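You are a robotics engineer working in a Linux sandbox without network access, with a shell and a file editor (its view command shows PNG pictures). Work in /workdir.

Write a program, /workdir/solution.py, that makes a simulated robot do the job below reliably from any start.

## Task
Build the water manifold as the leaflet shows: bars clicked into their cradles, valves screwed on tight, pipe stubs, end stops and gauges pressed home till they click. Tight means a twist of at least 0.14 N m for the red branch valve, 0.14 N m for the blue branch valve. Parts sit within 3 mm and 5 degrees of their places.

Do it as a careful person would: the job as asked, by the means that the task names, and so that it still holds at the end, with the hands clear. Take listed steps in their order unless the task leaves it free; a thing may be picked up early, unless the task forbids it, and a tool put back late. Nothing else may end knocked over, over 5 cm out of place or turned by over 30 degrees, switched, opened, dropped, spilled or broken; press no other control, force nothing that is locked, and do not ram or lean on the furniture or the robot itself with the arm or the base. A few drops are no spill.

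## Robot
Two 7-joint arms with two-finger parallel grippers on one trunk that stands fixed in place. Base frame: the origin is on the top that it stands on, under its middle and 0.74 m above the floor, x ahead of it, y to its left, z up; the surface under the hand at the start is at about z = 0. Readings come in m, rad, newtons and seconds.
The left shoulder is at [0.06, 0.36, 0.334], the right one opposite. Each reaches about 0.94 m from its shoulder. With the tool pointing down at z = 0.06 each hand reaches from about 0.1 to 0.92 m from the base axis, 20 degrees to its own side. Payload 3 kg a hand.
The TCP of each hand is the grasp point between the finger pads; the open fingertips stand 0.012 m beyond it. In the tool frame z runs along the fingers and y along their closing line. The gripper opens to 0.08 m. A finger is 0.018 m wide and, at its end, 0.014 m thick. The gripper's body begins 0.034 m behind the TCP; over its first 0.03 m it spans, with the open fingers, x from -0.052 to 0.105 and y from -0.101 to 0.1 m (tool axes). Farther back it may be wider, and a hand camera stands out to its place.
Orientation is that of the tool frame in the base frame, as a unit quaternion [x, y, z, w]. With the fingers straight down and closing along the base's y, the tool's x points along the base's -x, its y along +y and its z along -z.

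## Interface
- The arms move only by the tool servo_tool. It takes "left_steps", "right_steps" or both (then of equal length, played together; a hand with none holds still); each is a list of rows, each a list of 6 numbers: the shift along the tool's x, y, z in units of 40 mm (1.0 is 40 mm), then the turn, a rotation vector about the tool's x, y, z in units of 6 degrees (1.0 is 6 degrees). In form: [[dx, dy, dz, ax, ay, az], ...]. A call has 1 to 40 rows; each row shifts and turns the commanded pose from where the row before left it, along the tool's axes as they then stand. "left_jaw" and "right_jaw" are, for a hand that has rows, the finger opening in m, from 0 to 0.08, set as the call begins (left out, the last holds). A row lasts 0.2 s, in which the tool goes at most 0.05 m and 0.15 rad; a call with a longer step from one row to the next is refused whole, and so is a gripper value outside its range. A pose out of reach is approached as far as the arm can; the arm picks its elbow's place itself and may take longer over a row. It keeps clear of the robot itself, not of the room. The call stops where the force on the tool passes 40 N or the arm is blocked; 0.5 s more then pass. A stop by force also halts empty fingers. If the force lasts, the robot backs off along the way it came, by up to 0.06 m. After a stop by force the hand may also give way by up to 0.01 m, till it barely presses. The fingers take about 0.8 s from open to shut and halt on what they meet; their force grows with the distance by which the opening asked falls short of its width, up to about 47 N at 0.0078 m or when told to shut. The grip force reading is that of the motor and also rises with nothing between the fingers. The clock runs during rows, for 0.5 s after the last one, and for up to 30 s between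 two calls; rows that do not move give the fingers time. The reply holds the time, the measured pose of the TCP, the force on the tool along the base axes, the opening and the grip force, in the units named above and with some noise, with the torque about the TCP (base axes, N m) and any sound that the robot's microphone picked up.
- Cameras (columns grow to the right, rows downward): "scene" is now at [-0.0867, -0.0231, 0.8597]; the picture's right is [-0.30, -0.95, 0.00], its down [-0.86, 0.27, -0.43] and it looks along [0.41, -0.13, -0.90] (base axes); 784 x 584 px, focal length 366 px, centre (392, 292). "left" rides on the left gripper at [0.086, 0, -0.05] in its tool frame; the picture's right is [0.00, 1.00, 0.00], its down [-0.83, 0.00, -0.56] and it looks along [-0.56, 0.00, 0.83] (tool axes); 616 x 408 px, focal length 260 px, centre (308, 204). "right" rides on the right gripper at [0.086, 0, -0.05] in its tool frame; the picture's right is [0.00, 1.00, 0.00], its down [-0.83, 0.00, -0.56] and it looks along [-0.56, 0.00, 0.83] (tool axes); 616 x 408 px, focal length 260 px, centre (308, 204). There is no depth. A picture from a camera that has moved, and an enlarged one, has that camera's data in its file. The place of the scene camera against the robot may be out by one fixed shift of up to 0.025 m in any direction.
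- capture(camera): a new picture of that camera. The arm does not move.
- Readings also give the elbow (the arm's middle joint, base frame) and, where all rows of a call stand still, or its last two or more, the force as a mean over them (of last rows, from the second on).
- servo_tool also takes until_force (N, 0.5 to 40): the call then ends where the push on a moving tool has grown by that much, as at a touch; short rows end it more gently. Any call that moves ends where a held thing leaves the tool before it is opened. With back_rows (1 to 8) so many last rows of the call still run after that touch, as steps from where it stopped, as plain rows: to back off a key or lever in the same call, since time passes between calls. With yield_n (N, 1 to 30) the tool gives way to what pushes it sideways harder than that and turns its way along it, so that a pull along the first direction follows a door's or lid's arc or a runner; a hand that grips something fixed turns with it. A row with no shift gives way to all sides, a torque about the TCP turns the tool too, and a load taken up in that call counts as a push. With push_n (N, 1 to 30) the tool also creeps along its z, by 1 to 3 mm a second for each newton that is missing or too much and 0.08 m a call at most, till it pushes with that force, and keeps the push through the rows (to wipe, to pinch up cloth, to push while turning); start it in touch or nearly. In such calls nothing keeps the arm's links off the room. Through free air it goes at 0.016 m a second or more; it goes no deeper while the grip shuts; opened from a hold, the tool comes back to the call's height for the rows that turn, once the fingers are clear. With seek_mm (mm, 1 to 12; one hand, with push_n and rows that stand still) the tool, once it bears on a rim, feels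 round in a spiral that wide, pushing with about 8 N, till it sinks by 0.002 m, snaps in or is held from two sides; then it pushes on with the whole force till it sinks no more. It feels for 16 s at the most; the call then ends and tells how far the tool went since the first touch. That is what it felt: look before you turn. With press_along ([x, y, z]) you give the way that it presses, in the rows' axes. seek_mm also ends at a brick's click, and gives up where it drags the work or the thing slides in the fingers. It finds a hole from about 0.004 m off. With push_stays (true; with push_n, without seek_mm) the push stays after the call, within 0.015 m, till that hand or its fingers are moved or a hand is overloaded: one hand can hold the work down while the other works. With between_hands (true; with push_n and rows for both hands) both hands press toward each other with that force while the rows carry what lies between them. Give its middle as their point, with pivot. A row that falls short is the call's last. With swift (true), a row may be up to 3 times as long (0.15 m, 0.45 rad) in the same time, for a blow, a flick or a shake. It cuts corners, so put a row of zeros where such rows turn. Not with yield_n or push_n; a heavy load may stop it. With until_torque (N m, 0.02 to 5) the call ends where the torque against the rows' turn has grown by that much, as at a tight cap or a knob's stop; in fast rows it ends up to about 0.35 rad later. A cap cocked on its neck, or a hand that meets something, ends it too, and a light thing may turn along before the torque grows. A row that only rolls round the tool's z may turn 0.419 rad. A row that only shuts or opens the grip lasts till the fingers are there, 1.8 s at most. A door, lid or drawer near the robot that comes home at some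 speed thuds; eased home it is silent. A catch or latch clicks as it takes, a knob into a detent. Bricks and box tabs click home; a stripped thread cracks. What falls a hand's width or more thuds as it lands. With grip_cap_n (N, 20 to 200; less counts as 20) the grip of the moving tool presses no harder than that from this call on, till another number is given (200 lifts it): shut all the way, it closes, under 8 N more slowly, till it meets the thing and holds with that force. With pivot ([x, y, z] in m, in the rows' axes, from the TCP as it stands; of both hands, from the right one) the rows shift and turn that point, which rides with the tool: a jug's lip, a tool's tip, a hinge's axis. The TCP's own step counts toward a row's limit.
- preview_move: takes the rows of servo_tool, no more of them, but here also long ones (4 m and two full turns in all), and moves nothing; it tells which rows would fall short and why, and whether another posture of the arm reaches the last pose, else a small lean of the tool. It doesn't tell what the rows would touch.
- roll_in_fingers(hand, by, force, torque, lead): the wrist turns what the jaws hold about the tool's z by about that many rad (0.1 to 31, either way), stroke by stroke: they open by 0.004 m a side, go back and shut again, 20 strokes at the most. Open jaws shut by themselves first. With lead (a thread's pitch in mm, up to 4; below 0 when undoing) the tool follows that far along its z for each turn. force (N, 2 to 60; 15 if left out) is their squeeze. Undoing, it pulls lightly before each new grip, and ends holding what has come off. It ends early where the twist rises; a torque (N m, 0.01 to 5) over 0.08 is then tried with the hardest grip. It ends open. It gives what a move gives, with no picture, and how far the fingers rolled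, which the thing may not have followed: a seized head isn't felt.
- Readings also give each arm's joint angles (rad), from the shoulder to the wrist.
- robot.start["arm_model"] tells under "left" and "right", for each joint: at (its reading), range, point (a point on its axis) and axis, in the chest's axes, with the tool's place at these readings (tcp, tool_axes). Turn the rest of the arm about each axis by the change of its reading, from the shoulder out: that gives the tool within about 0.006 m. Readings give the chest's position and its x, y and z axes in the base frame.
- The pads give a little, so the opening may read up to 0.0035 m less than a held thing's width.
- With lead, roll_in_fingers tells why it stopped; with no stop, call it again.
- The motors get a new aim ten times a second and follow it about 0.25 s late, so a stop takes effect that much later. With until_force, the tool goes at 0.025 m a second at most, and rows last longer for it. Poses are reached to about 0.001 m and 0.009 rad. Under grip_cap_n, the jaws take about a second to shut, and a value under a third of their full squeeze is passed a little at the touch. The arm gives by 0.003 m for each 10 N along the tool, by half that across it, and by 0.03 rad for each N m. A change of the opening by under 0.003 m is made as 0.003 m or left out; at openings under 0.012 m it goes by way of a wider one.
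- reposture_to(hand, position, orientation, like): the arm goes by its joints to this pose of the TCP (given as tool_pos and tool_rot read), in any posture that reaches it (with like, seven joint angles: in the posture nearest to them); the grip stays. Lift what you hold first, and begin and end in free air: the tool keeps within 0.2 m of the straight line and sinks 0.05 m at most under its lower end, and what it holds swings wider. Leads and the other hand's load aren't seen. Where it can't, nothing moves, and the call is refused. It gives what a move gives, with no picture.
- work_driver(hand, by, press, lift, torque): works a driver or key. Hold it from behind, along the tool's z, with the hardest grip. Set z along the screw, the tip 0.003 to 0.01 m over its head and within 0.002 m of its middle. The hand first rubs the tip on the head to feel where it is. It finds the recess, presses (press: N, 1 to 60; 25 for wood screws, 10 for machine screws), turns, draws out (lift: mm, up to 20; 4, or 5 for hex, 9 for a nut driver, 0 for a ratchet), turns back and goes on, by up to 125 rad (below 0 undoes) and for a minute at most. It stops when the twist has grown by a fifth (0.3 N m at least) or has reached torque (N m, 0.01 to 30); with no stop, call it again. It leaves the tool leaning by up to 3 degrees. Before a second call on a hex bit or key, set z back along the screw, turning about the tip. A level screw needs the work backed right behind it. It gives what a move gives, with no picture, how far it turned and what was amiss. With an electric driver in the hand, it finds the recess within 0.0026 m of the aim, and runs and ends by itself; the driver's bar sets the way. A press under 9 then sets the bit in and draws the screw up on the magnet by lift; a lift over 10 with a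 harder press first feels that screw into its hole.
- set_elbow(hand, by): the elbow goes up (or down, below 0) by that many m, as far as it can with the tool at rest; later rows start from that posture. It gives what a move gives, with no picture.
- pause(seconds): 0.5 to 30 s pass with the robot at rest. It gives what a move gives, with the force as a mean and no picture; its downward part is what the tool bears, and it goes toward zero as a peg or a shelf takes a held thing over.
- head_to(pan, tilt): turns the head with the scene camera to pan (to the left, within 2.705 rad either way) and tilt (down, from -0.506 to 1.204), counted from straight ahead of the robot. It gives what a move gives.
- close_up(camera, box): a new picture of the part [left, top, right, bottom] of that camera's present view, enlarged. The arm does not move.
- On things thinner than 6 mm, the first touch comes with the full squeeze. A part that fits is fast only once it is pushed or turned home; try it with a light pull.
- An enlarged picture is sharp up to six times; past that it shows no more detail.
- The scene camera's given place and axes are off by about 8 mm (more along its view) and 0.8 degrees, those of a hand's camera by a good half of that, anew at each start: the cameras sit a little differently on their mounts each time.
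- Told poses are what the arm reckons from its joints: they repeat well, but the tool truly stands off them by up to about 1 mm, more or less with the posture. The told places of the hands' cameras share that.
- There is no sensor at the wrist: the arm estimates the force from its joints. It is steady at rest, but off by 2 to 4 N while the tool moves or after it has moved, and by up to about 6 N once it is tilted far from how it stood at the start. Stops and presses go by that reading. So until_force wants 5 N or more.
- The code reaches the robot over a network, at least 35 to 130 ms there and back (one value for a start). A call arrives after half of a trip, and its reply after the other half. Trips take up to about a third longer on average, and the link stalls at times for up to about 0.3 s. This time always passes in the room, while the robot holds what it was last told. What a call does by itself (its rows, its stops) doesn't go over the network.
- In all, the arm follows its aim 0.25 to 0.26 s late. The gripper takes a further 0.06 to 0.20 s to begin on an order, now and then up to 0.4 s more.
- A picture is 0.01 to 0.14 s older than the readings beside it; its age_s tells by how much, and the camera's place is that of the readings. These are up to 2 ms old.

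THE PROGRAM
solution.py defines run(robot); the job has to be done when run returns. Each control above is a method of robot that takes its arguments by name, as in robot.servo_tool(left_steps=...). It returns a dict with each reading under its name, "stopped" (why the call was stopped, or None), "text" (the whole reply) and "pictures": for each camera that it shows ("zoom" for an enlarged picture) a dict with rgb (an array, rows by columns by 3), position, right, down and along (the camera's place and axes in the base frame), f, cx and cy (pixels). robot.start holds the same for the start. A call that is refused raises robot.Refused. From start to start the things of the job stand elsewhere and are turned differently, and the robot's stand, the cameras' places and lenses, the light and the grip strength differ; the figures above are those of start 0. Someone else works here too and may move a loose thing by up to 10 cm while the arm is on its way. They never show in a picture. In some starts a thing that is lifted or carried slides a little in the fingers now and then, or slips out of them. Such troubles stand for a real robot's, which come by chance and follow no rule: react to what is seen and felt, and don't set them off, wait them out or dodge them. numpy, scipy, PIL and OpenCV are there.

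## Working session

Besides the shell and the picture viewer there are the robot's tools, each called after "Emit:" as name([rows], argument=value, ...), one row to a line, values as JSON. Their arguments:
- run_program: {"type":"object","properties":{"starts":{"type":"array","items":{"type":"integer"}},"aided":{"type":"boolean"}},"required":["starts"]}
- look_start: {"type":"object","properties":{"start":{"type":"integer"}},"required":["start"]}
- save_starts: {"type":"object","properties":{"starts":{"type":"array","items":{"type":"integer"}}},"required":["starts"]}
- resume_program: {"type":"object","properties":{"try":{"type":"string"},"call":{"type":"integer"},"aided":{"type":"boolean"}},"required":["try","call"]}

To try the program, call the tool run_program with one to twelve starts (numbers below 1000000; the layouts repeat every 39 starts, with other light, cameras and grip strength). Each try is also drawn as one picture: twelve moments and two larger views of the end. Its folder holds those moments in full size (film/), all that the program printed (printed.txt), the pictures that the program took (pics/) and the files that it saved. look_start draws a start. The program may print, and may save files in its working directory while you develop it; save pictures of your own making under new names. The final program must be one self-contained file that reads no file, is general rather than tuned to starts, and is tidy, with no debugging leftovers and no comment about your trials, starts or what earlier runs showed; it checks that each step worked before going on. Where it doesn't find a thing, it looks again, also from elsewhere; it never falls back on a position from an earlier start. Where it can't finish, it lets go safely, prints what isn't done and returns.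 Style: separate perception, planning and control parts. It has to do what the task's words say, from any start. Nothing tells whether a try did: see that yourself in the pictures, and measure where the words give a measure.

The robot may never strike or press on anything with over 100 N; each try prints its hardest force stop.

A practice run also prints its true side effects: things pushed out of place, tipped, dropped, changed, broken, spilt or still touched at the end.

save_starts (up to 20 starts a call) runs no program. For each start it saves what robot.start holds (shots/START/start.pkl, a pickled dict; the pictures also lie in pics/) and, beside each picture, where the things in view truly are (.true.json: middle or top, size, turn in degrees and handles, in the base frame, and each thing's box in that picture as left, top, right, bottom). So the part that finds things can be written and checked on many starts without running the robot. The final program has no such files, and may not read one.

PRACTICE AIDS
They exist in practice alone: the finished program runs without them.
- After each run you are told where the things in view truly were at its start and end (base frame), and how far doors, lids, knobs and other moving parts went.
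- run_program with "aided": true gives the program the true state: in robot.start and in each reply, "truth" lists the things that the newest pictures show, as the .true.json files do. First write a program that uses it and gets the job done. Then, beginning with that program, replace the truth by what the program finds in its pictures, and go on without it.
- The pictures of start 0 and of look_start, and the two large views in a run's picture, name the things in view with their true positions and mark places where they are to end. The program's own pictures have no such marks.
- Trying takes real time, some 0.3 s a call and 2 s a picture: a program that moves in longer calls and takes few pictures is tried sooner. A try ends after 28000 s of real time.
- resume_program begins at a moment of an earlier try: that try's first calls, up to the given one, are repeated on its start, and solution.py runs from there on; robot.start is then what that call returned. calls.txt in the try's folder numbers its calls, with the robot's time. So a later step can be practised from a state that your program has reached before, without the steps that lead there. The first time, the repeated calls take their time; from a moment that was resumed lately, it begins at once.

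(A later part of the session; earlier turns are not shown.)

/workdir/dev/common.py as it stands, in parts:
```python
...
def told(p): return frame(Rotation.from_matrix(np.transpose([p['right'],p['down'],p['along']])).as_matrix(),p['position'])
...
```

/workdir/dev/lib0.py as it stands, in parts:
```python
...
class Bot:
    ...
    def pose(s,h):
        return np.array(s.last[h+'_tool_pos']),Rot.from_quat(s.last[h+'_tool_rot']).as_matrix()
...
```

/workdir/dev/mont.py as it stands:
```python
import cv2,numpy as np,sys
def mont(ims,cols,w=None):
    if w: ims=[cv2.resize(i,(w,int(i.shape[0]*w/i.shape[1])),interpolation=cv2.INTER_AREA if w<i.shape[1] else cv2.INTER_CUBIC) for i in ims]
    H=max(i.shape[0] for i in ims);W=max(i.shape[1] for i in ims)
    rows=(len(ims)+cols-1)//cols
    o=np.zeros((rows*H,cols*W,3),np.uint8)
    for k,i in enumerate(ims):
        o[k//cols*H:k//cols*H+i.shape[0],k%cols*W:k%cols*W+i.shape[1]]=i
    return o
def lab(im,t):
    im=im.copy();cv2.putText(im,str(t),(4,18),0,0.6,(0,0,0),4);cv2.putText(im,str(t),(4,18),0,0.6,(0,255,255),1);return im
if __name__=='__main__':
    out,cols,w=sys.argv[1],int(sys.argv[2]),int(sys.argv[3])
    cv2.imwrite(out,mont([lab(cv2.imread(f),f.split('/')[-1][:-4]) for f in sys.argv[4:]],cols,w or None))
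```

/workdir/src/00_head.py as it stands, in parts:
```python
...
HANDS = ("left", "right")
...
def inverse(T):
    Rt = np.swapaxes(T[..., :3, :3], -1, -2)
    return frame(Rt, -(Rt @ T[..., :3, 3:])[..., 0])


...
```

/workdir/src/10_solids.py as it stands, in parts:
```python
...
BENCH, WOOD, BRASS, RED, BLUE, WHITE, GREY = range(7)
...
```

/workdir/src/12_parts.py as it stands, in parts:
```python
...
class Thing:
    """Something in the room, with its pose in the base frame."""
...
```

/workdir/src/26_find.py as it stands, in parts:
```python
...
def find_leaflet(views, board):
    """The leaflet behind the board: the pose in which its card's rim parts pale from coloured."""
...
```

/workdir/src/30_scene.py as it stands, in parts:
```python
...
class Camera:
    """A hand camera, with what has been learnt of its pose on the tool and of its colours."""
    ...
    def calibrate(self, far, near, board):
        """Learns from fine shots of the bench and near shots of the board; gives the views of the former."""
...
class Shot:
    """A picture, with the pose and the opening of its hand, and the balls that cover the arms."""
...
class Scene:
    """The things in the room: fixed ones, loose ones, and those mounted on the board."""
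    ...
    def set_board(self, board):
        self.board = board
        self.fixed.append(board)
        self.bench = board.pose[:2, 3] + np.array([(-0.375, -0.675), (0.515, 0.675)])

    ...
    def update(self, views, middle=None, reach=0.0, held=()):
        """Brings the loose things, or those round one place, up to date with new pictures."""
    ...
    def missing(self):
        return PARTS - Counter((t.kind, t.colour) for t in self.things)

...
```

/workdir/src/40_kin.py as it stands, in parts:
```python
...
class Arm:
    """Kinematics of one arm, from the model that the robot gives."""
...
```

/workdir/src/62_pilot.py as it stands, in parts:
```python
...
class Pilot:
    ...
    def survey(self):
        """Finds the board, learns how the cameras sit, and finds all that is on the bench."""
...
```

```bash
cd /workdir && cat dev/t_lever73.py; cat dev/common.py | head -120; ls runs/045_start48 | head -20; ls runs/045_start48 | wc -l; sed -n 1,80p dev/trace.py
```

```text
from t_plan import *
d='/workdir/runs/045_start73';st=pickle.load(open('/workdir/shots/73/start.pkl','rb'))['pictures']['left']
def view(n,tag,spec):
    im=cv2.imread('%s/o%04d_%s.jpg'%(d,n,tag));b,g,r=[im[...,k].astype(int) for k in range(3)]
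    im=cv2.inpaint(im,cv2.dilate(((g-np.maximum(r,b)>45)).astype('u1'),np.ones((2,2))),2,cv2.INPAINT_TELEA)
    k=im.shape[1]//616;p=dict(st,rgb=np.ascontiguousarray(im[...,::-1]),f=st['f']*k,cx=st['cx']*k,cy=st['cy']*k)
    nums,pose,cast,fingers,balls=spec;v=View(p,pose,cast);v.mask_robot(fingers,balls);return v
for D in dumps(d):
    tag,n,specs,things,extra=D
    if tag=='update' and n in(1209,1412,1695,1715) or tag=='stray' and n in (1774,1833,1893):
        v=view(n,'upd' if tag=='update' else 'stray',specs[0]);arms,sc,places=mid_scene(things,73)
        if not v.shows(np.array([.344,.75,.02])): print(n,'not shown');continue
        t0=time.time();sc.update([v],np.array([.344,.75,0]),0.1)
        print(n,round(time.time()-t0),[(str(t),(t.middle*1e3).round(),t.pose[2,:3].round(2)) for t in sc.loose if np.linalg.norm(t.middle[:2]-(.344,.75))<.05])
        if n==1715:
            post={h:PARKED for h in HANDS};P=Planner(arms,sc,post.get);place=next(p for p in places if not p.done)
            for k in range(5):
                m=P.next_move(place)
                if not m: print('none');break
                print('  ',m.hand,m.way,m.thing,(m.thing.middle*1e3).round(),m.grasp.width,(m.target[:3,3]*1e3).round(),m.target[2,:3].round(2),round(m.cost,1))
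                if m.way=='mount': break
                m.thing.pose=at_rest(m.thing.kind,m.target,0)
import sys,glob,json,pickle,time,os
sys.path.insert(0,'/workdir/dev')
from mont import mont,lab
for _f in sorted(glob.glob('/workdir/src/*.py')): exec(compile(open(_f).read(),_f,'exec'))
def loadpic(f):
    f=f.rsplit('.',1)[0] if f.endswith(('.png','.json')) else f
    d=json.load(open(f+'.json'))
    d={k:(np.array(v) if isinstance(v,list) else v) for k,v in d.items()}
    d['rgb']=np.ascontiguousarray(cv2.imread(f+'.png')[...,::-1]);return d
PAL=np.array([[60,90,60],[110,150,190],[0,220,255],[0,0,255],[255,60,0],[255,255,255],[110,110,110],[255,0,255]],float)
def showclass(v): return (np.moveaxis(v.share,0,-1)/255@PAL[:7]).clip(0,255).astype('u1')
def overlay(v,things,im=None,others=None,col=(0,255,0),k=1):
    im=np.ascontiguousarray(v.rgb[...,::-1]) if im is None else im
    if k!=1 and im.shape[1]==v.size[0]: im=cv2.resize(im,None,fx=k,fy=k,interpolation=cv2.INTER_CUBIC)
    for t in things:
        P,n,i=outline(v,t,others or things,count=900)
        for u in (v.project(P)+.5)*k-.5: im[int(round(u[1])),int(round(u[0]))]=col
    return im
def wire(v,things,im=None,col=(255,0,255),k=1):
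    im=np.ascontiguousarray(v.rgb[...,::-1]) if im is None else im
    if k!=1 and im.shape[1]==v.size[0]: im=cv2.resize(im,None,fx=k,fy=k,interpolation=cv2.INTER_CUBIC)
    for t in things:
        for s in t.shape.solids:
            c=carry(t.pose,s.corners)
            if v.local(c)[:,2].min()<0.005: continue
            u=cv2.convexHull(((v.project(c)+.5)*k-.5).astype('f4'))
            cv2.polylines(im,[(u*16).astype('i4')],True,col,1,cv2.LINE_AA,4)
    return im
def load_survey(d):
    D=pickle.load(open(d+'/survey.pkl','rb'))
    shots={h:[[Shot(dict(p,rgb=cv2.imdecode(p['rgb'],1)),o,b) for p,o,b in l] for l in D['shots'][h]] for h in HANDS}
    cams={}
    for h in HANDS:
        c=Camera.__new__(Camera);c.on_tool=D['on_tool'][h];c.mount=np.eye(4);c.cast=0.;cams[h]=c
    return D,shots,cams
def truth_of(s):
    out=[]
    for f in glob.glob('/workdir/shots/%d/pics/*.true.json'%(s%39)):
        for t in json.load(open(f))['things']:
            if not any(u['name']==t['name'] and np.linalg.norm(np.subtract(u['centre'],t['centre']))<0.005 for u in out): out.append(t)
    return out
def kind_of(name):
    w=name.split();return {'bar':'bar','valve':'valve','stub':w[0]+' stub','stop':'end stop','gauge':'gauge','holder':'rack'}.get(w[-1])
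def draw(things,k=500):
    im=np.zeros((int(.95*k),int(1.9*k),3),'u1');f=lambda p:np.c_[(0.95-p[:,1])*k,(0.82-p[:,0])*k]
    for t in things:
        for s in t.shape.solids:
            cv2.polylines(im,[(cv2.convexHull(f(carry(t.pose,s.corners)).astype('f4'))*16).astype('i4')],True,PAL[s.colour].tolist(),1,cv2.LINE_AA,4)
    return im
def load_scene(f,s):
    start=pickle.load(open('/workdir/shots/%d/start.pkl'%(s%39),'rb'));arms={h:Arm(start,h) for h in HANDS}
    sc=Scene([a.foot for a in arms.values()]);sc.unseen=[]
    for t in [Thing(*t) for t in pickle.load(open(f,'rb'))]:
        if t.kind=='board': sc.set_board(t)
        elif t.kind=='leaflet': sc.fixed.append(t)
        elif t.kind not in('mast','arm foot'): sc.loose.append(t)
    return arms,sc
np.set_printoptions(precision=3,suppress=True,linewidth=200)
def picture_of(d,nums):
    fs=sorted(glob.glob(d+'/pics/*.png'),key=lambda f:int(f.split('/')[-1].split('_')[0]))[3:];ps=[loadpic(fs[n]) for n in nums]
    if len(ps)==4: return {**ps[0],'rgb':np.vstack([np.hstack([ps[0]['rgb'],ps[1]['rgb']]),np.hstack([ps[2]['rgb'],ps[3]['rgb']])])}
    return ps[0]
def told(p): return frame(Rotation.from_matrix(np.transpose([p['right'],p['down'],p['along']])).as_matrix(),p['position'])
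def calls(d):
    out=[];f=open(d+'/calls.pkl','rb')
    while 1:
        try: out.append(pickle.load(f))
        except Exception: return out
def view_of(d,spec):
    nums,mount,cast,fingers,balls=spec;cast=np.array([-.6,-.66])*cast if np.isscalar(cast) else cast;p=picture_of(d,nums);v=View(p,told(p)@mount if mount[2,2]>.9 else mount,cast);v.mask_robot(fingers,balls);return v
def crop(v,im,p,r=.06,n=300):
    u=v.project(p);h=max(int(r*v.f/v.local(p)[2]),10)
    M=np.array([[n/2/h,0,n/2-u[0]*n/2/h],[0,n/2/h,n/2-u[1]*n/2/h]]);return cv2.warpAffine(im,M,(n,n),flags=cv2.INTER_CUBIC)
def dumps(d):
    out=[];f=open(d+'/dump.pkl','rb')
    while 1:
        try: out.append(pickle.load(f))
        except Exception: return out
PARKED=PARKS[0]
def mid_scene(things,s):
    """A scene from dumped things; those at their places count as mounted."""
    pickle.dump(things,open('/tmp/_s%d.pkl'%os.getpid(),'wb'));arms,sc=load_scene('/tmp/_s%d.pkl'%os.getpid(),s);places=leaflet_steps(sc.board)
    for p in places:
        t=next((t for t in sc.loose if t.kind==p.part.kind and np.allclose(t.pose,p.part.pose,atol=1e-6)),None)
        if t: sc.loose.remove(t);sc.mounted.append(p.part);p.done=True
    return arms,sc,places
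calls.pkl
calls.txt
dump.pkl
film.png
log.txt
o0136_hold.jpg
o0158_hold.jpg
o0166_hold.jpg
o0185_hold.jpg
o0192_hold.jpg
o0196_hold.jpg
o0231_hold.jpg
o0239_hold.jpg
o0243_hold.jpg
o0311_hold.jpg
o0349_hold.jpg
o0353_hold.jpg
o0494_hold.jpg
o0517_hold.jpg
o0521_hold.jpg
64


# ---------------- development tracing ----------------
import time,pickle,traceback,os
_L=open('log.txt','w');_J={}
def _log(*a):
    t=_J['job'].body.reading['t'] if _J else 0
    print('%6.1f #%d'%(t,_J.get('n',0)),*a,file=_L,flush=True)
def _mm(v): return np.round(np.asarray(v)*1000,1).tolist()
def _dg(v): return np.round(np.asarray(v)/DEG,1).tolist()
def _d(A,B):
    D=inverse(A)@B;return _mm(D[:3,3]),_dg(rotvec(D[:3,:3]))
def _wrap(cls,name,before=None,after=None):
    old=getattr(cls,name)
    def new(self,*a,**k):
        c=before(self,*a,**k) if before else None
        r=old(self,*a,**k)
        if after: after(self,c,r,*a,**k)
        return r
    setattr(cls,name,new)
def _wire(v,things,name):
    im=np.ascontiguousarray(v.rgb[...,::-1])
    for t in things:
        P,n,i=outline(v,t,things,count=500)
        for u in v.project(P).round().astype(int): im[u[1],u[0]]=(0,255,0)
    cv2.imwrite('o%04d_%s.jpg'%(_J['n'],name),im)
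class _R:
    def __init__(s,r): s.r=r;s.start=r.start;s.Refused=r.Refused
    def __getattr__(s,n):
        f=getattr(s.r,n)
        def g(**k):
            _J['n']=_J.get('n',0)+1
            try: r=f(**k)
            except s.r.Refused as e: _J['n']-=1;_log('REFUSED',n,str(e)[:40]);raise
            for p in (r.get('pictures') or {}).values(): p['nums']=[_J.get('p',0)];_J['p']=_J.get('p',0)+1
            if n=='roll_in_fingers' or r.get('heard') or r.get('stopped'):
                h=k.get('hand') or ('left' if 'left_steps' in k else 'right')
                st=str(r.get('stopped'));st=st.replace('the force on the tool changed by as much as was asked','touch').split(';')[0][-70:]
                _log('   ',n[:5],st,'heard',r.get('heard'),'pos',_mm(r.get(h+'_tool_pos',0)),'F',r.get(h+'_force'),'w',r.get(h+'_gripper_width'),*(('rolled',r.get('fingers rolled'),r.get('strokes'),'M',r.get(h+'_moment')) if n[0:2]=='ro' else ()))
            return r
        return g
def _scene(j): return [(t.kind,t.colour,t.pose) for t in j.scene.things]
_wrap(Pilot,'survey',None,lambda s,c,r:(_log('survey',len(s.scene.loose),'missing',dict(s.scene.missing()),'board',_mm(s.scene.board.pose[:3,3]),[_mm(c.on_tool[:3,3]) for c in s.cameras.values()]),pickle.dump(_scene(s),open('scene.pkl','wb'))))
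_wrap(Pilot,'look_over',lambda s,p:_log('LOOK_OVER',_mm(p)))
_wrap(Pilot,'look_everywhere',lambda s,p:_log('LOOK_EVERYWHERE',dict(s.scene.missing())))
_wrap(Planner,'next_move',lambda s,p:time.process_time(),lambda s,c,m,p:(_log('PLAN',p.part,'%.0fs'%(time.process_time()-c),*((m.hand,m.way,m.thing,_mm(m.thing.middle),'w',_mm(m.grasp.width),'lean',_dg([lean_of(m.pick.tool),lean_of(m.drop.tool)]),'to',_mm(m.drop.tool[:3,3]),'cost %.1f'%m.cost) if m else ('NONE',))),pickle.dump(_scene(s),open('scene_last.pkl','wb'))))
_fp=Body.fine_picture
def _fine(s,h): p=_fp(s,h);p['nums']=list(range(p['nums'][0],p['nums'][0]+4));return p
Body.fine_picture=_fine
def _cv(s,c,v,shot): v.spec=(shot.picture.get('nums'),None,s.cast,[carry(shot.tool,f.corners) for f in hand_shape(round(shot.opening/MM)).solids[:4]],shot.balls);v.cam=s
_wrap(Camera,'view',None,_cv)
_D=open('dump.pkl','wb')
def _dump(tag,views,things,extra): pickle.dump((tag,_J['n'],[(v.spec[0],v.pose)+v.spec[2:] for v in views],[(t.kind,t.colour,t.pose) for t in things],extra),_D);_D.flush()
def _str(s,c,r,views,*a):
    new=[t for t in s.loose if t not in c[0]];_log('  STRAYS %.0fs'%(time.process_time()-c[1]),[(str(t),_mm(t.middle),t.pose[2,:3].round(2).tolist()) for t in new],'missing',dict(s.missing()))
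    if views: _wire(views[0],s.things,'stray')
_wrap(Scene,'add_strays',lambda s,v,*a:(_dump('stray',v,s.things,a),(list(s.loose),time.process_time()))[1],_str)
_wrap(Scene,'confirm',None,lambda s,c,r,t,v:r or (_log('  UNCONFIRMED',t,_mm(t.middle)),_wire(v[0],s.things,'unconf')))
def _upd(s,c,r,views,*a):
    new=[t for t in s.loose if t not in c];gone=[t for t in c if t not in s.loose]
    if a and views and (new or gone):
        _log('  update new',[(str(t),_mm(t.middle),round(t.axis[2],1)) for t in new],'gone',[(str(t),_mm(t.middle)) for t in gone]);_wire(views[0],s.things,'upd')
_wrap(Scene,'update',lambda s,v,*a:(_dump('update',v,s.things,a[:2]),list(s.loose))[1],_upd)
_wrap(Fitter,'approach',None,lambda s,c,r,m:_log('  approach',None if r is None else _d(m.grasp.tool,r)))
_wrap(Fitter,'take',None,lambda s,c,r,m,t:_log('  took w',s.body.width(m.hand),s.body.reading[m.hand+'_gripper_force']))
_fih=fit_in_hand
def fit_in_hand(thing,tool,w,views,others):
    p=thing.pose;_dump('hold',views,others,(thing.kind,thing.colour,p,tool,w));r=_fih(thing,tool,w,views,others);D=inverse(tool)@thing.pose@inverse(p)@tool
    _log('  hold %.2f'%r,_mm(D[:3,3]),_dg(rotvec(D[:3,:3])));_J['views']=views;_wire(views[-1],[thing]+others,'hold');return r
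def _aim(s,c,r,p):
    _J['home']=r;part=r@s.hold;_log('  aim part-nominal',_mm(part[:3,3]-p.part.pose[:3,3]),'tool',_mm(r[:3,3]))
_wrap(Fitter,'aim',None,_aim)
_wrap(Fitter,"seek",None,lambda s,c,r,h,home:_log('  SEEK left',_mm(r),_mm(s.body.tool(h)[:3,3]-home[:3,3])))
_wrap(Fitter,'press',None,lambda s,c,r,h,z,*m:_log('  press',r,'F',(s.body.force(h)-z).round(0).tolist(),'zero',z.round(0).tolist()))
def _rel(s,lift):
    if s.move.way=='mount' and 'home' in _J: _log('  release at home+',_mm(s.body.tool(s.move.hand)[:3,3]-_J['home'][:3,3]),_d(_J['home'],s.body.tool(s.move.hand))[1])
_wrap(Fitter,'release',_rel)
_wrap(Fitter,'press_home',lambda s,p,c:_log('PRESS_HOME',p,s.body.clicks,c))
_wrap(Job,'undo',lambda s,p:_log('UNDO',p.part,_mm(p.part.middle)))
_wrap(Screwer,'study',None,lambda s,c,r:_log('  valve 0.00',*_d(s.valve.pose,r.pose)))
```

```bash
cd /workdir && cat > dev/t_roll0.py <<'E'
from common import *
import common
def go(d,s):
    D=pickle.load(open(d+'/survey.pkl','rb'))
    start=pickle.load(open('/workdir/shots/%d/start.pkl'%(s%39),'rb'));arms={h:Arm(start,h) for h in HANDS}
    b=D['board'];b=b if isinstance(b,np.ndarray) else b[-1]
    sc=Scene([a.foot for a in arms.values()]);sc.set_board(Thing('board',WOOD,np.array(b)))
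    wide=[]
    for h in HANDS:
        c=Camera.__new__(Camera);c.on_tool=D['on_tool'][h];c.cast=np.zeros(2)
        L=[[Shot(dict(p,rgb=cv2.imdecode(p['rgb'],1)),told(p)@inverse(c.on_tool),o,bb) for p,o,bb in l] for l in D['shots'][h]]
        wide+=c.calibrate(L[0],L[1],sc.board)
    lf=find_leaflet(wide,sc.board);sc.fixed+=[lf] if lf else []
    sc.update(wide)
    print(s,'missing',dict(sc.missing()),[(t.pose[2,:3].round(2).tolist()) for t in sc.loose if t.kind=='valve'],flush=True)
for a in sys.argv[1:]:
    d=glob.glob('/workdir/runs/025_start%s'%a)[0];t0=time.time();go(d,int(a));print('  %.0fs'%(time.time()-t0))
E
cd dev && (timeout 500 python3 t_roll0.py 6 7 8 9 > /tmp/r0a.txt 2>&1 & timeout 500 python3 t_roll0.py 10 11 12 13 > /tmp/r0b.txt 2>&1; wait); cat /tmp/r0a.txt /tmp/r0b.txt
```

```text
6 missing {} [[-0.0, 1.0, 0.0], [-0.0, 1.0, 0.0], [-0.0, 1.0, 0.0], [-0.0, 1.0, 0.0], [0.0, 0.0, 1.0], [-0.0, 1.0, 0.0]]
  33s
7 missing {} [[-0.0, 1.0, 0.0], [-0.0, 1.0, 0.0], [-0.0, 1.0, 0.0], [-0.0, 1.0, 0.0], [-0.0, 1.0, 0.0], [0.0, 0.0, 1.0]]
  33s
8 missing {} [[-0.0, 1.0, 0.0], [-0.0, 1.0, 0.0], [-0.0, 1.0, 0.0], [-0.0, 1.0, 0.0], [0.0, 0.0, 1.0], [-0.0, 1.0, 0.0]]
  31s
9 missing {} [[-0.0, 1.0, 0.0], [-0.0, 1.0, 0.0], [-0.0, 1.0, 0.0], [-0.0, 1.0, 0.0], [-0.0, 1.0, 0.0], [-0.0, 1.0, 0.0]]
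  33s
10 missing {} [[-0.0, 1.0, 0.0], [-0.0, 1.0, 0.0], [-0.0, 1.0, 0.0], [-0.0, 1.0, 0.0], [-0.0, 1.0, 0.0], [0.0, 0.0, 1.0]]
  35s
11 missing {} [[-0.0, 1.0, 0.0], [-0.0, 1.0, 0.0], [-0.0, 1.0, 0.0], [-0.0, 1.0, 0.0], [-0.0, 1.0, 0.0], [-0.0, 1.0, 0.0]]
  34s
12 missing {} [[-0.0, 1.0, 0.0], [-0.0, 1.0, 0.0], [-0.0, 1.0, 0.0], [0.0, 0.0, 1.0], [-0.0, 1.0, 0.0], [-0.0, 1.0, 0.0]]
  35s
13 missing {} [[-0.0, 1.0, 0.0], [-0.0, 1.0, 0.0], [-0.0, 1.0, 0.0], [-0.0, 1.0, 0.0], [-0.0, 1.0, 0.0], [-0.0, 1.0, 0.0]]
  33s
```

```bash
cd /workdir && cat src/44_station.py src/46_grasp.py src/60_body.py
```

```text
# ======================================================================================
# Planning: where a hand can work
# ======================================================================================

@dataclass
class Station:
    """A tool pose to work at, the posture there, and the one from which the hand comes straight down."""
    hand: str
    tool: np.ndarray
    lift: float
    low: np.ndarray
    posture: np.ndarray
    cost: float

    @property
    def hover(self):
        return raised(self.tool, self.lift)


def crowding(room, tools, load, lift, least=1.4 * MM):
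    """What it costs to bring the hand down to these poses past the things; inf where it can't."""
    cost = np.zeros(len(tools))
    for height in np.r_[0, np.arange(0.02, lift + 0.019, 0.02)]:
        ok = np.flatnonzero(np.isfinite(cost))
        if len(ok):
            free, over_bench = room.hand_clearance(raised(tools[ok], height), load)
            tight = np.where((free > least) & (over_bench > 1.2 * MM), 5 * np.exp(-(free - 2 * MM) / (4 * MM)), np.inf)
            cost[ok] = np.maximum(cost[ok], tight)
    return cost


def stations(room, tools, load, lift, now):
    """The best station for each tool pose, or None; `now` is the arm's present posture."""
    arm, best = room.arm, [None] * len(tools)
    costs = crowding(room, tools, load, lift)
    usable = np.flatnonzero(np.isfinite(costs))
    if not len(usable):
        return best
    index, q = arm.postures(tools[usable])
    keep = arm.margin(q) > 0.03
    index, q = usable[index[keep]], q[keep]
    travel = 0.03 * ((q - now) ** 2 @ (2, 2, 2, 1, 1, 1, 0.3))
    order = np.lexsort((arm.strain(q) + travel, index))
    index, q, travel = index[order], q[order], travel[order]
    rank = np.arange(len(index)) - np.searchsorted(index, index)
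    for first, last in ((0, 2), (2, 8), (8, 32)):
        chosen = np.flatnonzero((rank >= first) & (rank < last) & np.array([b is None for b in best])[index])
        posture, worst = q[chosen], np.zeros(len(chosen))
        for height in np.linspace(0, lift, int(lift / 0.03) + 2):
            if not len(chosen):
                break
            posture, reached = arm.follow(posture, raised(tools[index[chosen]], height))
            free = room.link_clearance(posture, load)
            worst = np.maximum(worst, arm.strain(posture) + 3 * np.exp(-np.maximum(free, 0) / (10 * MM)))
            ok = reached & (arm.margin(posture) > 0.02) & (free > 0)
            chosen, posture, worst = chosen[ok], posture[ok], worst[ok]
        for k, low, high, cost in zip(index[chosen], q[chosen], posture, worst + travel[chosen] + costs[index[chosen]]):
            if best[k] is None or cost < best[k].cost:
                best[k] = Station(arm.hand, tools[k], lift, low, high, cost)
    return best


def cheapest(options):
    return min((o for o in options if o is not None), key=lambda o: o.cost, default=None)


# ======================================================================================
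# Planning: ways to take hold
# ======================================================================================

# How high on a part's axis the TCP lies when it takes the part from above, and the width there.
TOP_GRIPS = {"bar": (41.5 * MM, 20 * MM), "valve": (57 * MM, 24 * MM), "short stub": (60 * MM, 16 * MM),
             "long stub": (90 * MM, 16 * MM), "end stop": (18 * MM, 24.8 * MM), "gauge": (33 * MM, 42 * MM)}
LEANS = np.array([0, 15, -15, 30, -30, 45]) * DEG
RIGHTING_LEANS = np.array([44, 39, 48, -28, -23, -31]) * DEG
TIP_GAP = 2.2 * MM  # the fingertips keep this far above what a thing rests on
WIDE_OPEN = 80 * MM


@dataclass
class Grasp:
    """A tool pose in which a hand takes a thing as it rests."""
    tool: np.ndarray
    width: float
    cost: float
    lifts: bool = True  # if not, it is only good for sliding the thing
    slack: float = 13 * MM  # how much wider than the thing the fingers open
    hold: np.ndarray = None  # the thing's pose in the tool's frame, once the pads have squared it

    @property
    def opening(self):
        return min(self.width + self.slack, WIDE_OPEN)


def standing(thing):
    return bool(thing.axis[2] > 0.9)


def lean_of(tools):
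    return np.arccos(np.clip(-tools[..., 2, 2], -1, 1))


def finger_reach(lean):
    """How far the fingertips of a leaning hand stand below its TCP, and beside it."""
    c, s = np.cos(lean), abs(np.sin(lean))
    return 12 * MM * c + 9 * MM * s, 12 * MM * s + 9 * MM * c


def grasp_at(place, floor, yaw, lean, width, cost):
    """A grasp with the hand leant toward the yaw (which lifts its camera) and its fingertips above a floor."""
    height = max(place[2], floor + finger_reach(lean)[0] + TIP_GAP)
    return Grasp(frame(pointing_down(yaw) @ rot(EY, lean), (*place[:2], height)), width, cost)


def grasps_from_above(thing, floor):
    """Grasps of the upper end of a thing that stands on either end."""
    height, width = TOP_GRIPS[thing.kind]
    leans, cost, front, askew = LEANS, 0.0, 0.0, np.zeros(len(ALL_ROUND))
    if thing.kind == "valve":  # it only sits true if held by its flats
        flats = NECK_FLATS if standing(thing) else FOOT_FLATS
        front = heading(thing.pose[:3, 0]) + flats / 2 - np.pi / 2
        askew = 4 * (np.cos(2 * np.pi * ALL_ROUND / flats) < 0.5)
    if thing.kind == "bar":
        floor, cost = floor + BAR_TOP - 0.5 * MM, 3.0
    elif not standing(thing):
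        height, width = 5 * MM, 30 * MM if thing.kind == "valve" else 24.8 * MM
        leans = np.r_[LEANS, 50 * DEG, 58 * DEG]
    return [grasp_at(carry(thing.pose, height * EZ), floor, front + yaw, lean, width, cost + extra + 5 * abs(lean))
            for lean in leans for yaw, extra in zip(ALL_ROUND, askew)]


def grasps_across(thing, floor, place, width, direction, cost):
    """Grasps whose fingers close square to a direction."""
    return [grasp_at(carry(thing.pose, place), floor, heading(direction) + turn, lean, width, cost + 5 * abs(lean))
            for turn in (0, np.pi) for lean in LEANS]


def righting_grasps(thing, floor):
    """Grasps of a lying thing's top end, leant so that a quarter turn of the hand stands it up."""
    height, width = TOP_GRIPS[thing.kind]
    found = []
    for lean in RIGHTING_LEANS:
        beside = finger_reach(lean)[1]
        heights = {"bar": BAR_TOP + 2 * MM + beside, "valve": 45.8 * MM + beside, "end stop": 22 * MM}
        along = heights.get(thing.kind, height)
        found.append(grasp_at(carry(thing.pose, along * EZ), floor, heading(thing.axis) + np.pi * (lean < 0), lean,
                              width, 4 * abs(lean - (44 if lean > 0 else -28) * DEG) + (lean < 0)))
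    return found


def bar_grasps(bar, floor):
    found = grasps_from_above(bar, floor) if standing(bar) else righting_grasps(bar, floor)
    for x in np.array([0, 20, -20, 40, -40, 55, -55, 80, -80, 103, -103]) * MM:
        from_stud = abs((x + STUD_PITCH / 2) % STUD_PITCH - STUD_PITCH / 2)
        width = STUD_TOP if from_stud < 12 * MM and not standing(bar) else BAR_TOP
        place = (x, 0, 18 * MM if standing(bar) else width / 2)
        if standing(bar) or not 5 * MM < from_stud < 22 * MM:
            for grasp in grasps_across(bar, floor, place, width, bar.pose[:3, 0], min(abs(x) / 0.028, 2.5) ** 2):
                grasp.lifts = abs(x) < 0.06
                found.append(grasp)
    return found


def lying_grasps(thing, floor):
    height, width = TOP_GRIPS[thing.kind]
    length = thing.shape.corners[:, 2].max()
    found = righting_grasps(thing, floor)
    place = (0, 0, height if thing.kind in ("valve", "gauge") else length / 2)
    found += grasps_across(thing, floor, place, width, thing.axis, 1)
    if thing.kind == "valve":
        found += grasps_across(thing, floor, (0, 0, 1.5 * MM), 31 * MM, thing.axis, 2)
        if abs(thing.pose[2, 0]) < 0.3:
            found += grasps_across(thing, floor, (5.6 * MM, 0, 28 * MM), 37 * MM, thing.axis, 1)
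    sideways = np.cross(thing.axis, EZ)
    for aside in (0, 4 * MM, -4 * MM) if length < 72 * MM else ():
        place = length / 2 * EZ + aside * sideways @ thing.pose[:3, :3]
        found += grasps_across(thing, floor, place, length, sideways, 1.5 + 200 * abs(aside))
    return found


def cramped_grasps(grasp, floor):
    """A grasp leant and turned a little, with the fingers less wide open, for where there's hardly any room."""
    for lean, turn in itertools.product(np.array([0, 7, -7]) * DEG, np.array([0, 10, -10]) * DEG):
        tool = spin(EZ, turn, grasp.tool[:3, 3]) @ grasp.tool @ spin(EY, lean)
        rise = floor + TIP_GAP + finger_reach(lean_of(tool))[0] - tool[2, 3]
        yield replace(grasp, tool=raised(tool, max(rise, 0)), slack=9 * MM, cost=grasp.cost + 1 + 4 * abs(turn))


def grasps(thing, cramped=False):
    """All the ways to take a thing, whatever stands round it."""
    ways = bar_grasps if thing.kind == "bar" else grasps_from_above if abs(thing.axis[2]) > 0.8 else lying_grasps
    floor = thing.points[:, 2].min()
    found = ways(thing, floor)
    if cramped:
        found = [variant for grasp in found for variant in cramped_grasps(grasp, floor)]
    for grasp in found:
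        hold = inverse(grasp.tool) @ thing.pose
        axis = hold[:3, 2]
        grasp.hold = turn_onto(axis, axis * (EY if abs(axis[1]) > 0.7 else 1 - EY)) @ hold
        grasp.cost += 12 * abs(axis[1]) * thing.racked
    return found


# ======================================================================================
# Control: the robot's calls
# ======================================================================================

GIVE = np.array([0.12, 0.12, 0.3]) * MM  # how far the arm yields for each newton
PLAY = 0.9 * MM  # the arm follows its aim no closer than this


class Setback(Exception):
    """A step did not work out, and the job may go on another way."""


class OutOfReach(Setback):
    """The arm can't do what was planned; nothing has been touched."""


class Body:
    """Moves the arms and keeps their newest readings."""
    ROW_UNITS = np.repeat([40 * MM, 6 * DEG], 3)

    def __init__(self, robot):
        self.robot, self.reading, self.reply = robot, dict(robot.start), {}
        self.snaps = self.pops = 0  # how many things have been heard to click home, and to pop out
        self.arms = {hand: Arm(robot.start, hand) for hand in HANDS}
        self.aims = {hand: self.tool(hand) for hand in HANDS}  # the commanded poses, from which servo rows count

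    def call(self, name, **arguments):
        self.reply = getattr(self.robot, name)(**arguments)
        self.reading.update(self.reply)
        heard = str(self.reply.get("heard", ""))
        self.snaps, self.pops = self.snaps + heard.count("snap"), self.pops + heard.count("pop")
        return self.reply

    @property
    def clicks(self):
        return self.snaps - self.pops

    def tool(self, hand):
        return frame(Rotation.from_quat(self.reading[hand + "_tool_rot"]).as_matrix(), self.reading[hand + "_tool_pos"])

    def posture(self, hand):
        return np.array(self.reading[hand + "_joint angles"])

    def width(self, hand):
        return self.reading[hand + "_gripper_width"]

    def force(self, hand):
        return np.array(self.reply.get(hand + "_mean force", self.reading[hand + "_force"]))

    def moment(self, hand):
        return np.array(self.reading[hand + "_moment"])

    def balls(self, hand):
        return self.arms[hand].balls(self.posture(hand))

    def rest(self, seconds=0.5):
        self.call("pause", seconds=seconds)

    def note_aim(self, hand, aim):
        """Notes the commanded pose; an arm that was stopped or fell short aims where it is."""
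        distance, angle = gap(aim, self.tool(hand))
        self.aims[hand] = self.tool(hand) if self.reply["stopped"] or distance > 20 * MM or angle > 0.1 else aim

    def rows(self, hand, poses, step, turn):
        """Servo rows through a list of poses."""
        rows, here = [], self.aims[hand]
        for goal in poses:
            distance, angle = gap(here, goal)
            for pose in between(here, goal, int(max(distance / step, angle / turn)) + 1):
                move = inverse(here) @ pose
                rows.append(np.r_[move[:3, 3], rotvec(move[:3, :3])] / self.ROW_UNITS)
                here = pose
        return np.array(rows).tolist()

    def reaches(self, hand, goal):
        """Whether the robot itself deems a straight way to a pose possible."""
        rows = self.rows(hand, [goal], 0.02, 0.3)
        return f"{hand} hand would fall short" not in self.robot.preview_move(**{hand + "_steps": rows})

    def servo(self, hand, rows, jaw=None, **options):
        if jaw is not None:
            options[hand + "_jaw"] = float(jaw)
        self.call("servo_tool", **{hand + "_steps": rows}, **options)
        if "push_n" in options:
            self.note_aim(hand, raised(self.tool(hand), -GIVE[2] * options["push_n"]))
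        else:
            self.note_aim(hand, functools.reduce(np.matmul, map(twist, rows * self.ROW_UNITS), self.aims[hand]))
        return self.reply["stopped"]

    def glide(self, hand, *poses, step=0.02, turn=0.1, still=0, **options):
        """Moves the tool on straight lines; tells why it was stopped, if it was."""
        rows = self.rows(hand, poses, step, turn) + [[0.0] * 6] * still
        for first in range(0, len(rows), 40):
            stopped = self.servo(hand, rows[first:first + 40], **options)
            if stopped:
                return stopped
        return None

    def stay(self, hand, rows=1, **options):
        return self.servo(hand, [[0.0] * 6] * rows, **options)

    def nudge(self, hand, offset):
        """Shifts the commanded pose by an offset in the base frame, and waits for the force to settle."""
        return self.glide(hand, shift(*offset) @ self.aims[hand], step=3 * MM, still=3)

    def settle(self, hand, goal):
        """Brings the free tool to a pose, and takes out what it stands off by more than the arm's play."""
        self.glide(hand, goal, step=5 * MM, still=2)
        off = self.tool(hand)[:3, 3] - goal[:3, 3]
        if np.abs(off).max() > PLAY:
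            self.nudge(hand, -off * (np.abs(off) > PLAY))

    def roll(self, hand, angle, offset=None):
        """Rolls the tool about its z: swiftly, or slowly with a small shift (base frame) on the way."""
        n = int(abs(angle) / (0.4 if offset is None else 0.12)) + 1
        along = np.zeros(3) if offset is None else offset @ self.tool(hand)[:3, :3]
        return self.servo(hand, [[*along / (n * 40 * MM), 0.0, 0.0, angle / (n * 6 * DEG)]] * n)

    def set_jaws(self, hand, opening):
        """Sets the empty fingers; they can't make a small change, and go by way of a narrower opening."""
        if 1.5 * MM < abs(self.width(hand) - opening) < 4 * MM and opening > 0.02:
            self.stay(hand, jaw=opening - 8 * MM)
        if abs(self.width(hand) - opening) > 3 * MM:
            self.stay(hand, jaw=opening)

    def swing(self, hand, posture, tool=None, splits=2):
        """Goes by the joints to a posture; where the robot finds no way, by halves, and at last on a straight line."""
        arm = self.arms[hand]
        goal = arm.tool_pose(posture) if tool is None else tool
        try:
            reply = self.call("reposture_to", hand=hand, position=goal[:3, 3].tolist(), like=posture.tolist(),
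                              orientation=Rotation.from_matrix(goal[:3, :3]).as_quat().tolist())
        except self.robot.Refused as refusal:
            if splits:
                self.swing(hand, (self.posture(hand) + posture) / 2, None, splits - 1)
                self.swing(hand, posture, tool, splits - 1)
            elif self.glide(hand, goal, still=1) or gap(self.tool(hand), goal)[0] > 5 * MM:
                raise OutOfReach(f"the {hand} arm can't get there") from refusal
        else:
            self.note_aim(hand, goal)
            if reply["stopped"]:
                raise Setback(f"the {hand} arm was stopped: {reply['stopped']}")

    def travel(self, hand, route, tool=None):
        """Follows a route of postures in legs that are nearly straight for the tool."""
        arm, legs = self.arms[hand], []
        for a, b in zip(route, route[1:]):
            for n in range(1, 9):
                ends = a + np.linspace(0, 1, 2 * n + 1)[:, None] * (b - a)
                places = arm.tool_pose(ends)[:, :3, 3]
                bulge = np.linalg.norm(places[1::2] - (places[:-1:2] + places[2::2]) / 2, axis=1)
                if bulge.max() < 0.04 and np.abs(b - a)[:6].max() / n < 1.3:
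                    break
            legs += list(ends[2::2])
        for k, posture in enumerate(legs):
            self.swing(hand, posture, tool if k == len(legs) - 1 else None)

    def picture(self, hand, part=None):
        if part is None:
            return self.robot.capture(camera=hand)["pictures"][hand]
        return self.robot.close_up(camera=hand, box=[float(v) for v in part])["pictures"]["zoom"]

    def fine_picture(self, hand):
        """The whole view at twice its size, put together from four enlarged quarters."""
        h, w = np.array(self.robot.start["pictures"][hand]["rgb"].shape[:2]) / 2
        quarters = [[self.picture(hand, (x, y, x + w, y + h)) for x in (0, w)] for y in (0, h)]
        return {**quarters[0][0], "rgb": np.vstack([np.hstack([q["rgb"] for q in row]) for row in quarters])}
```

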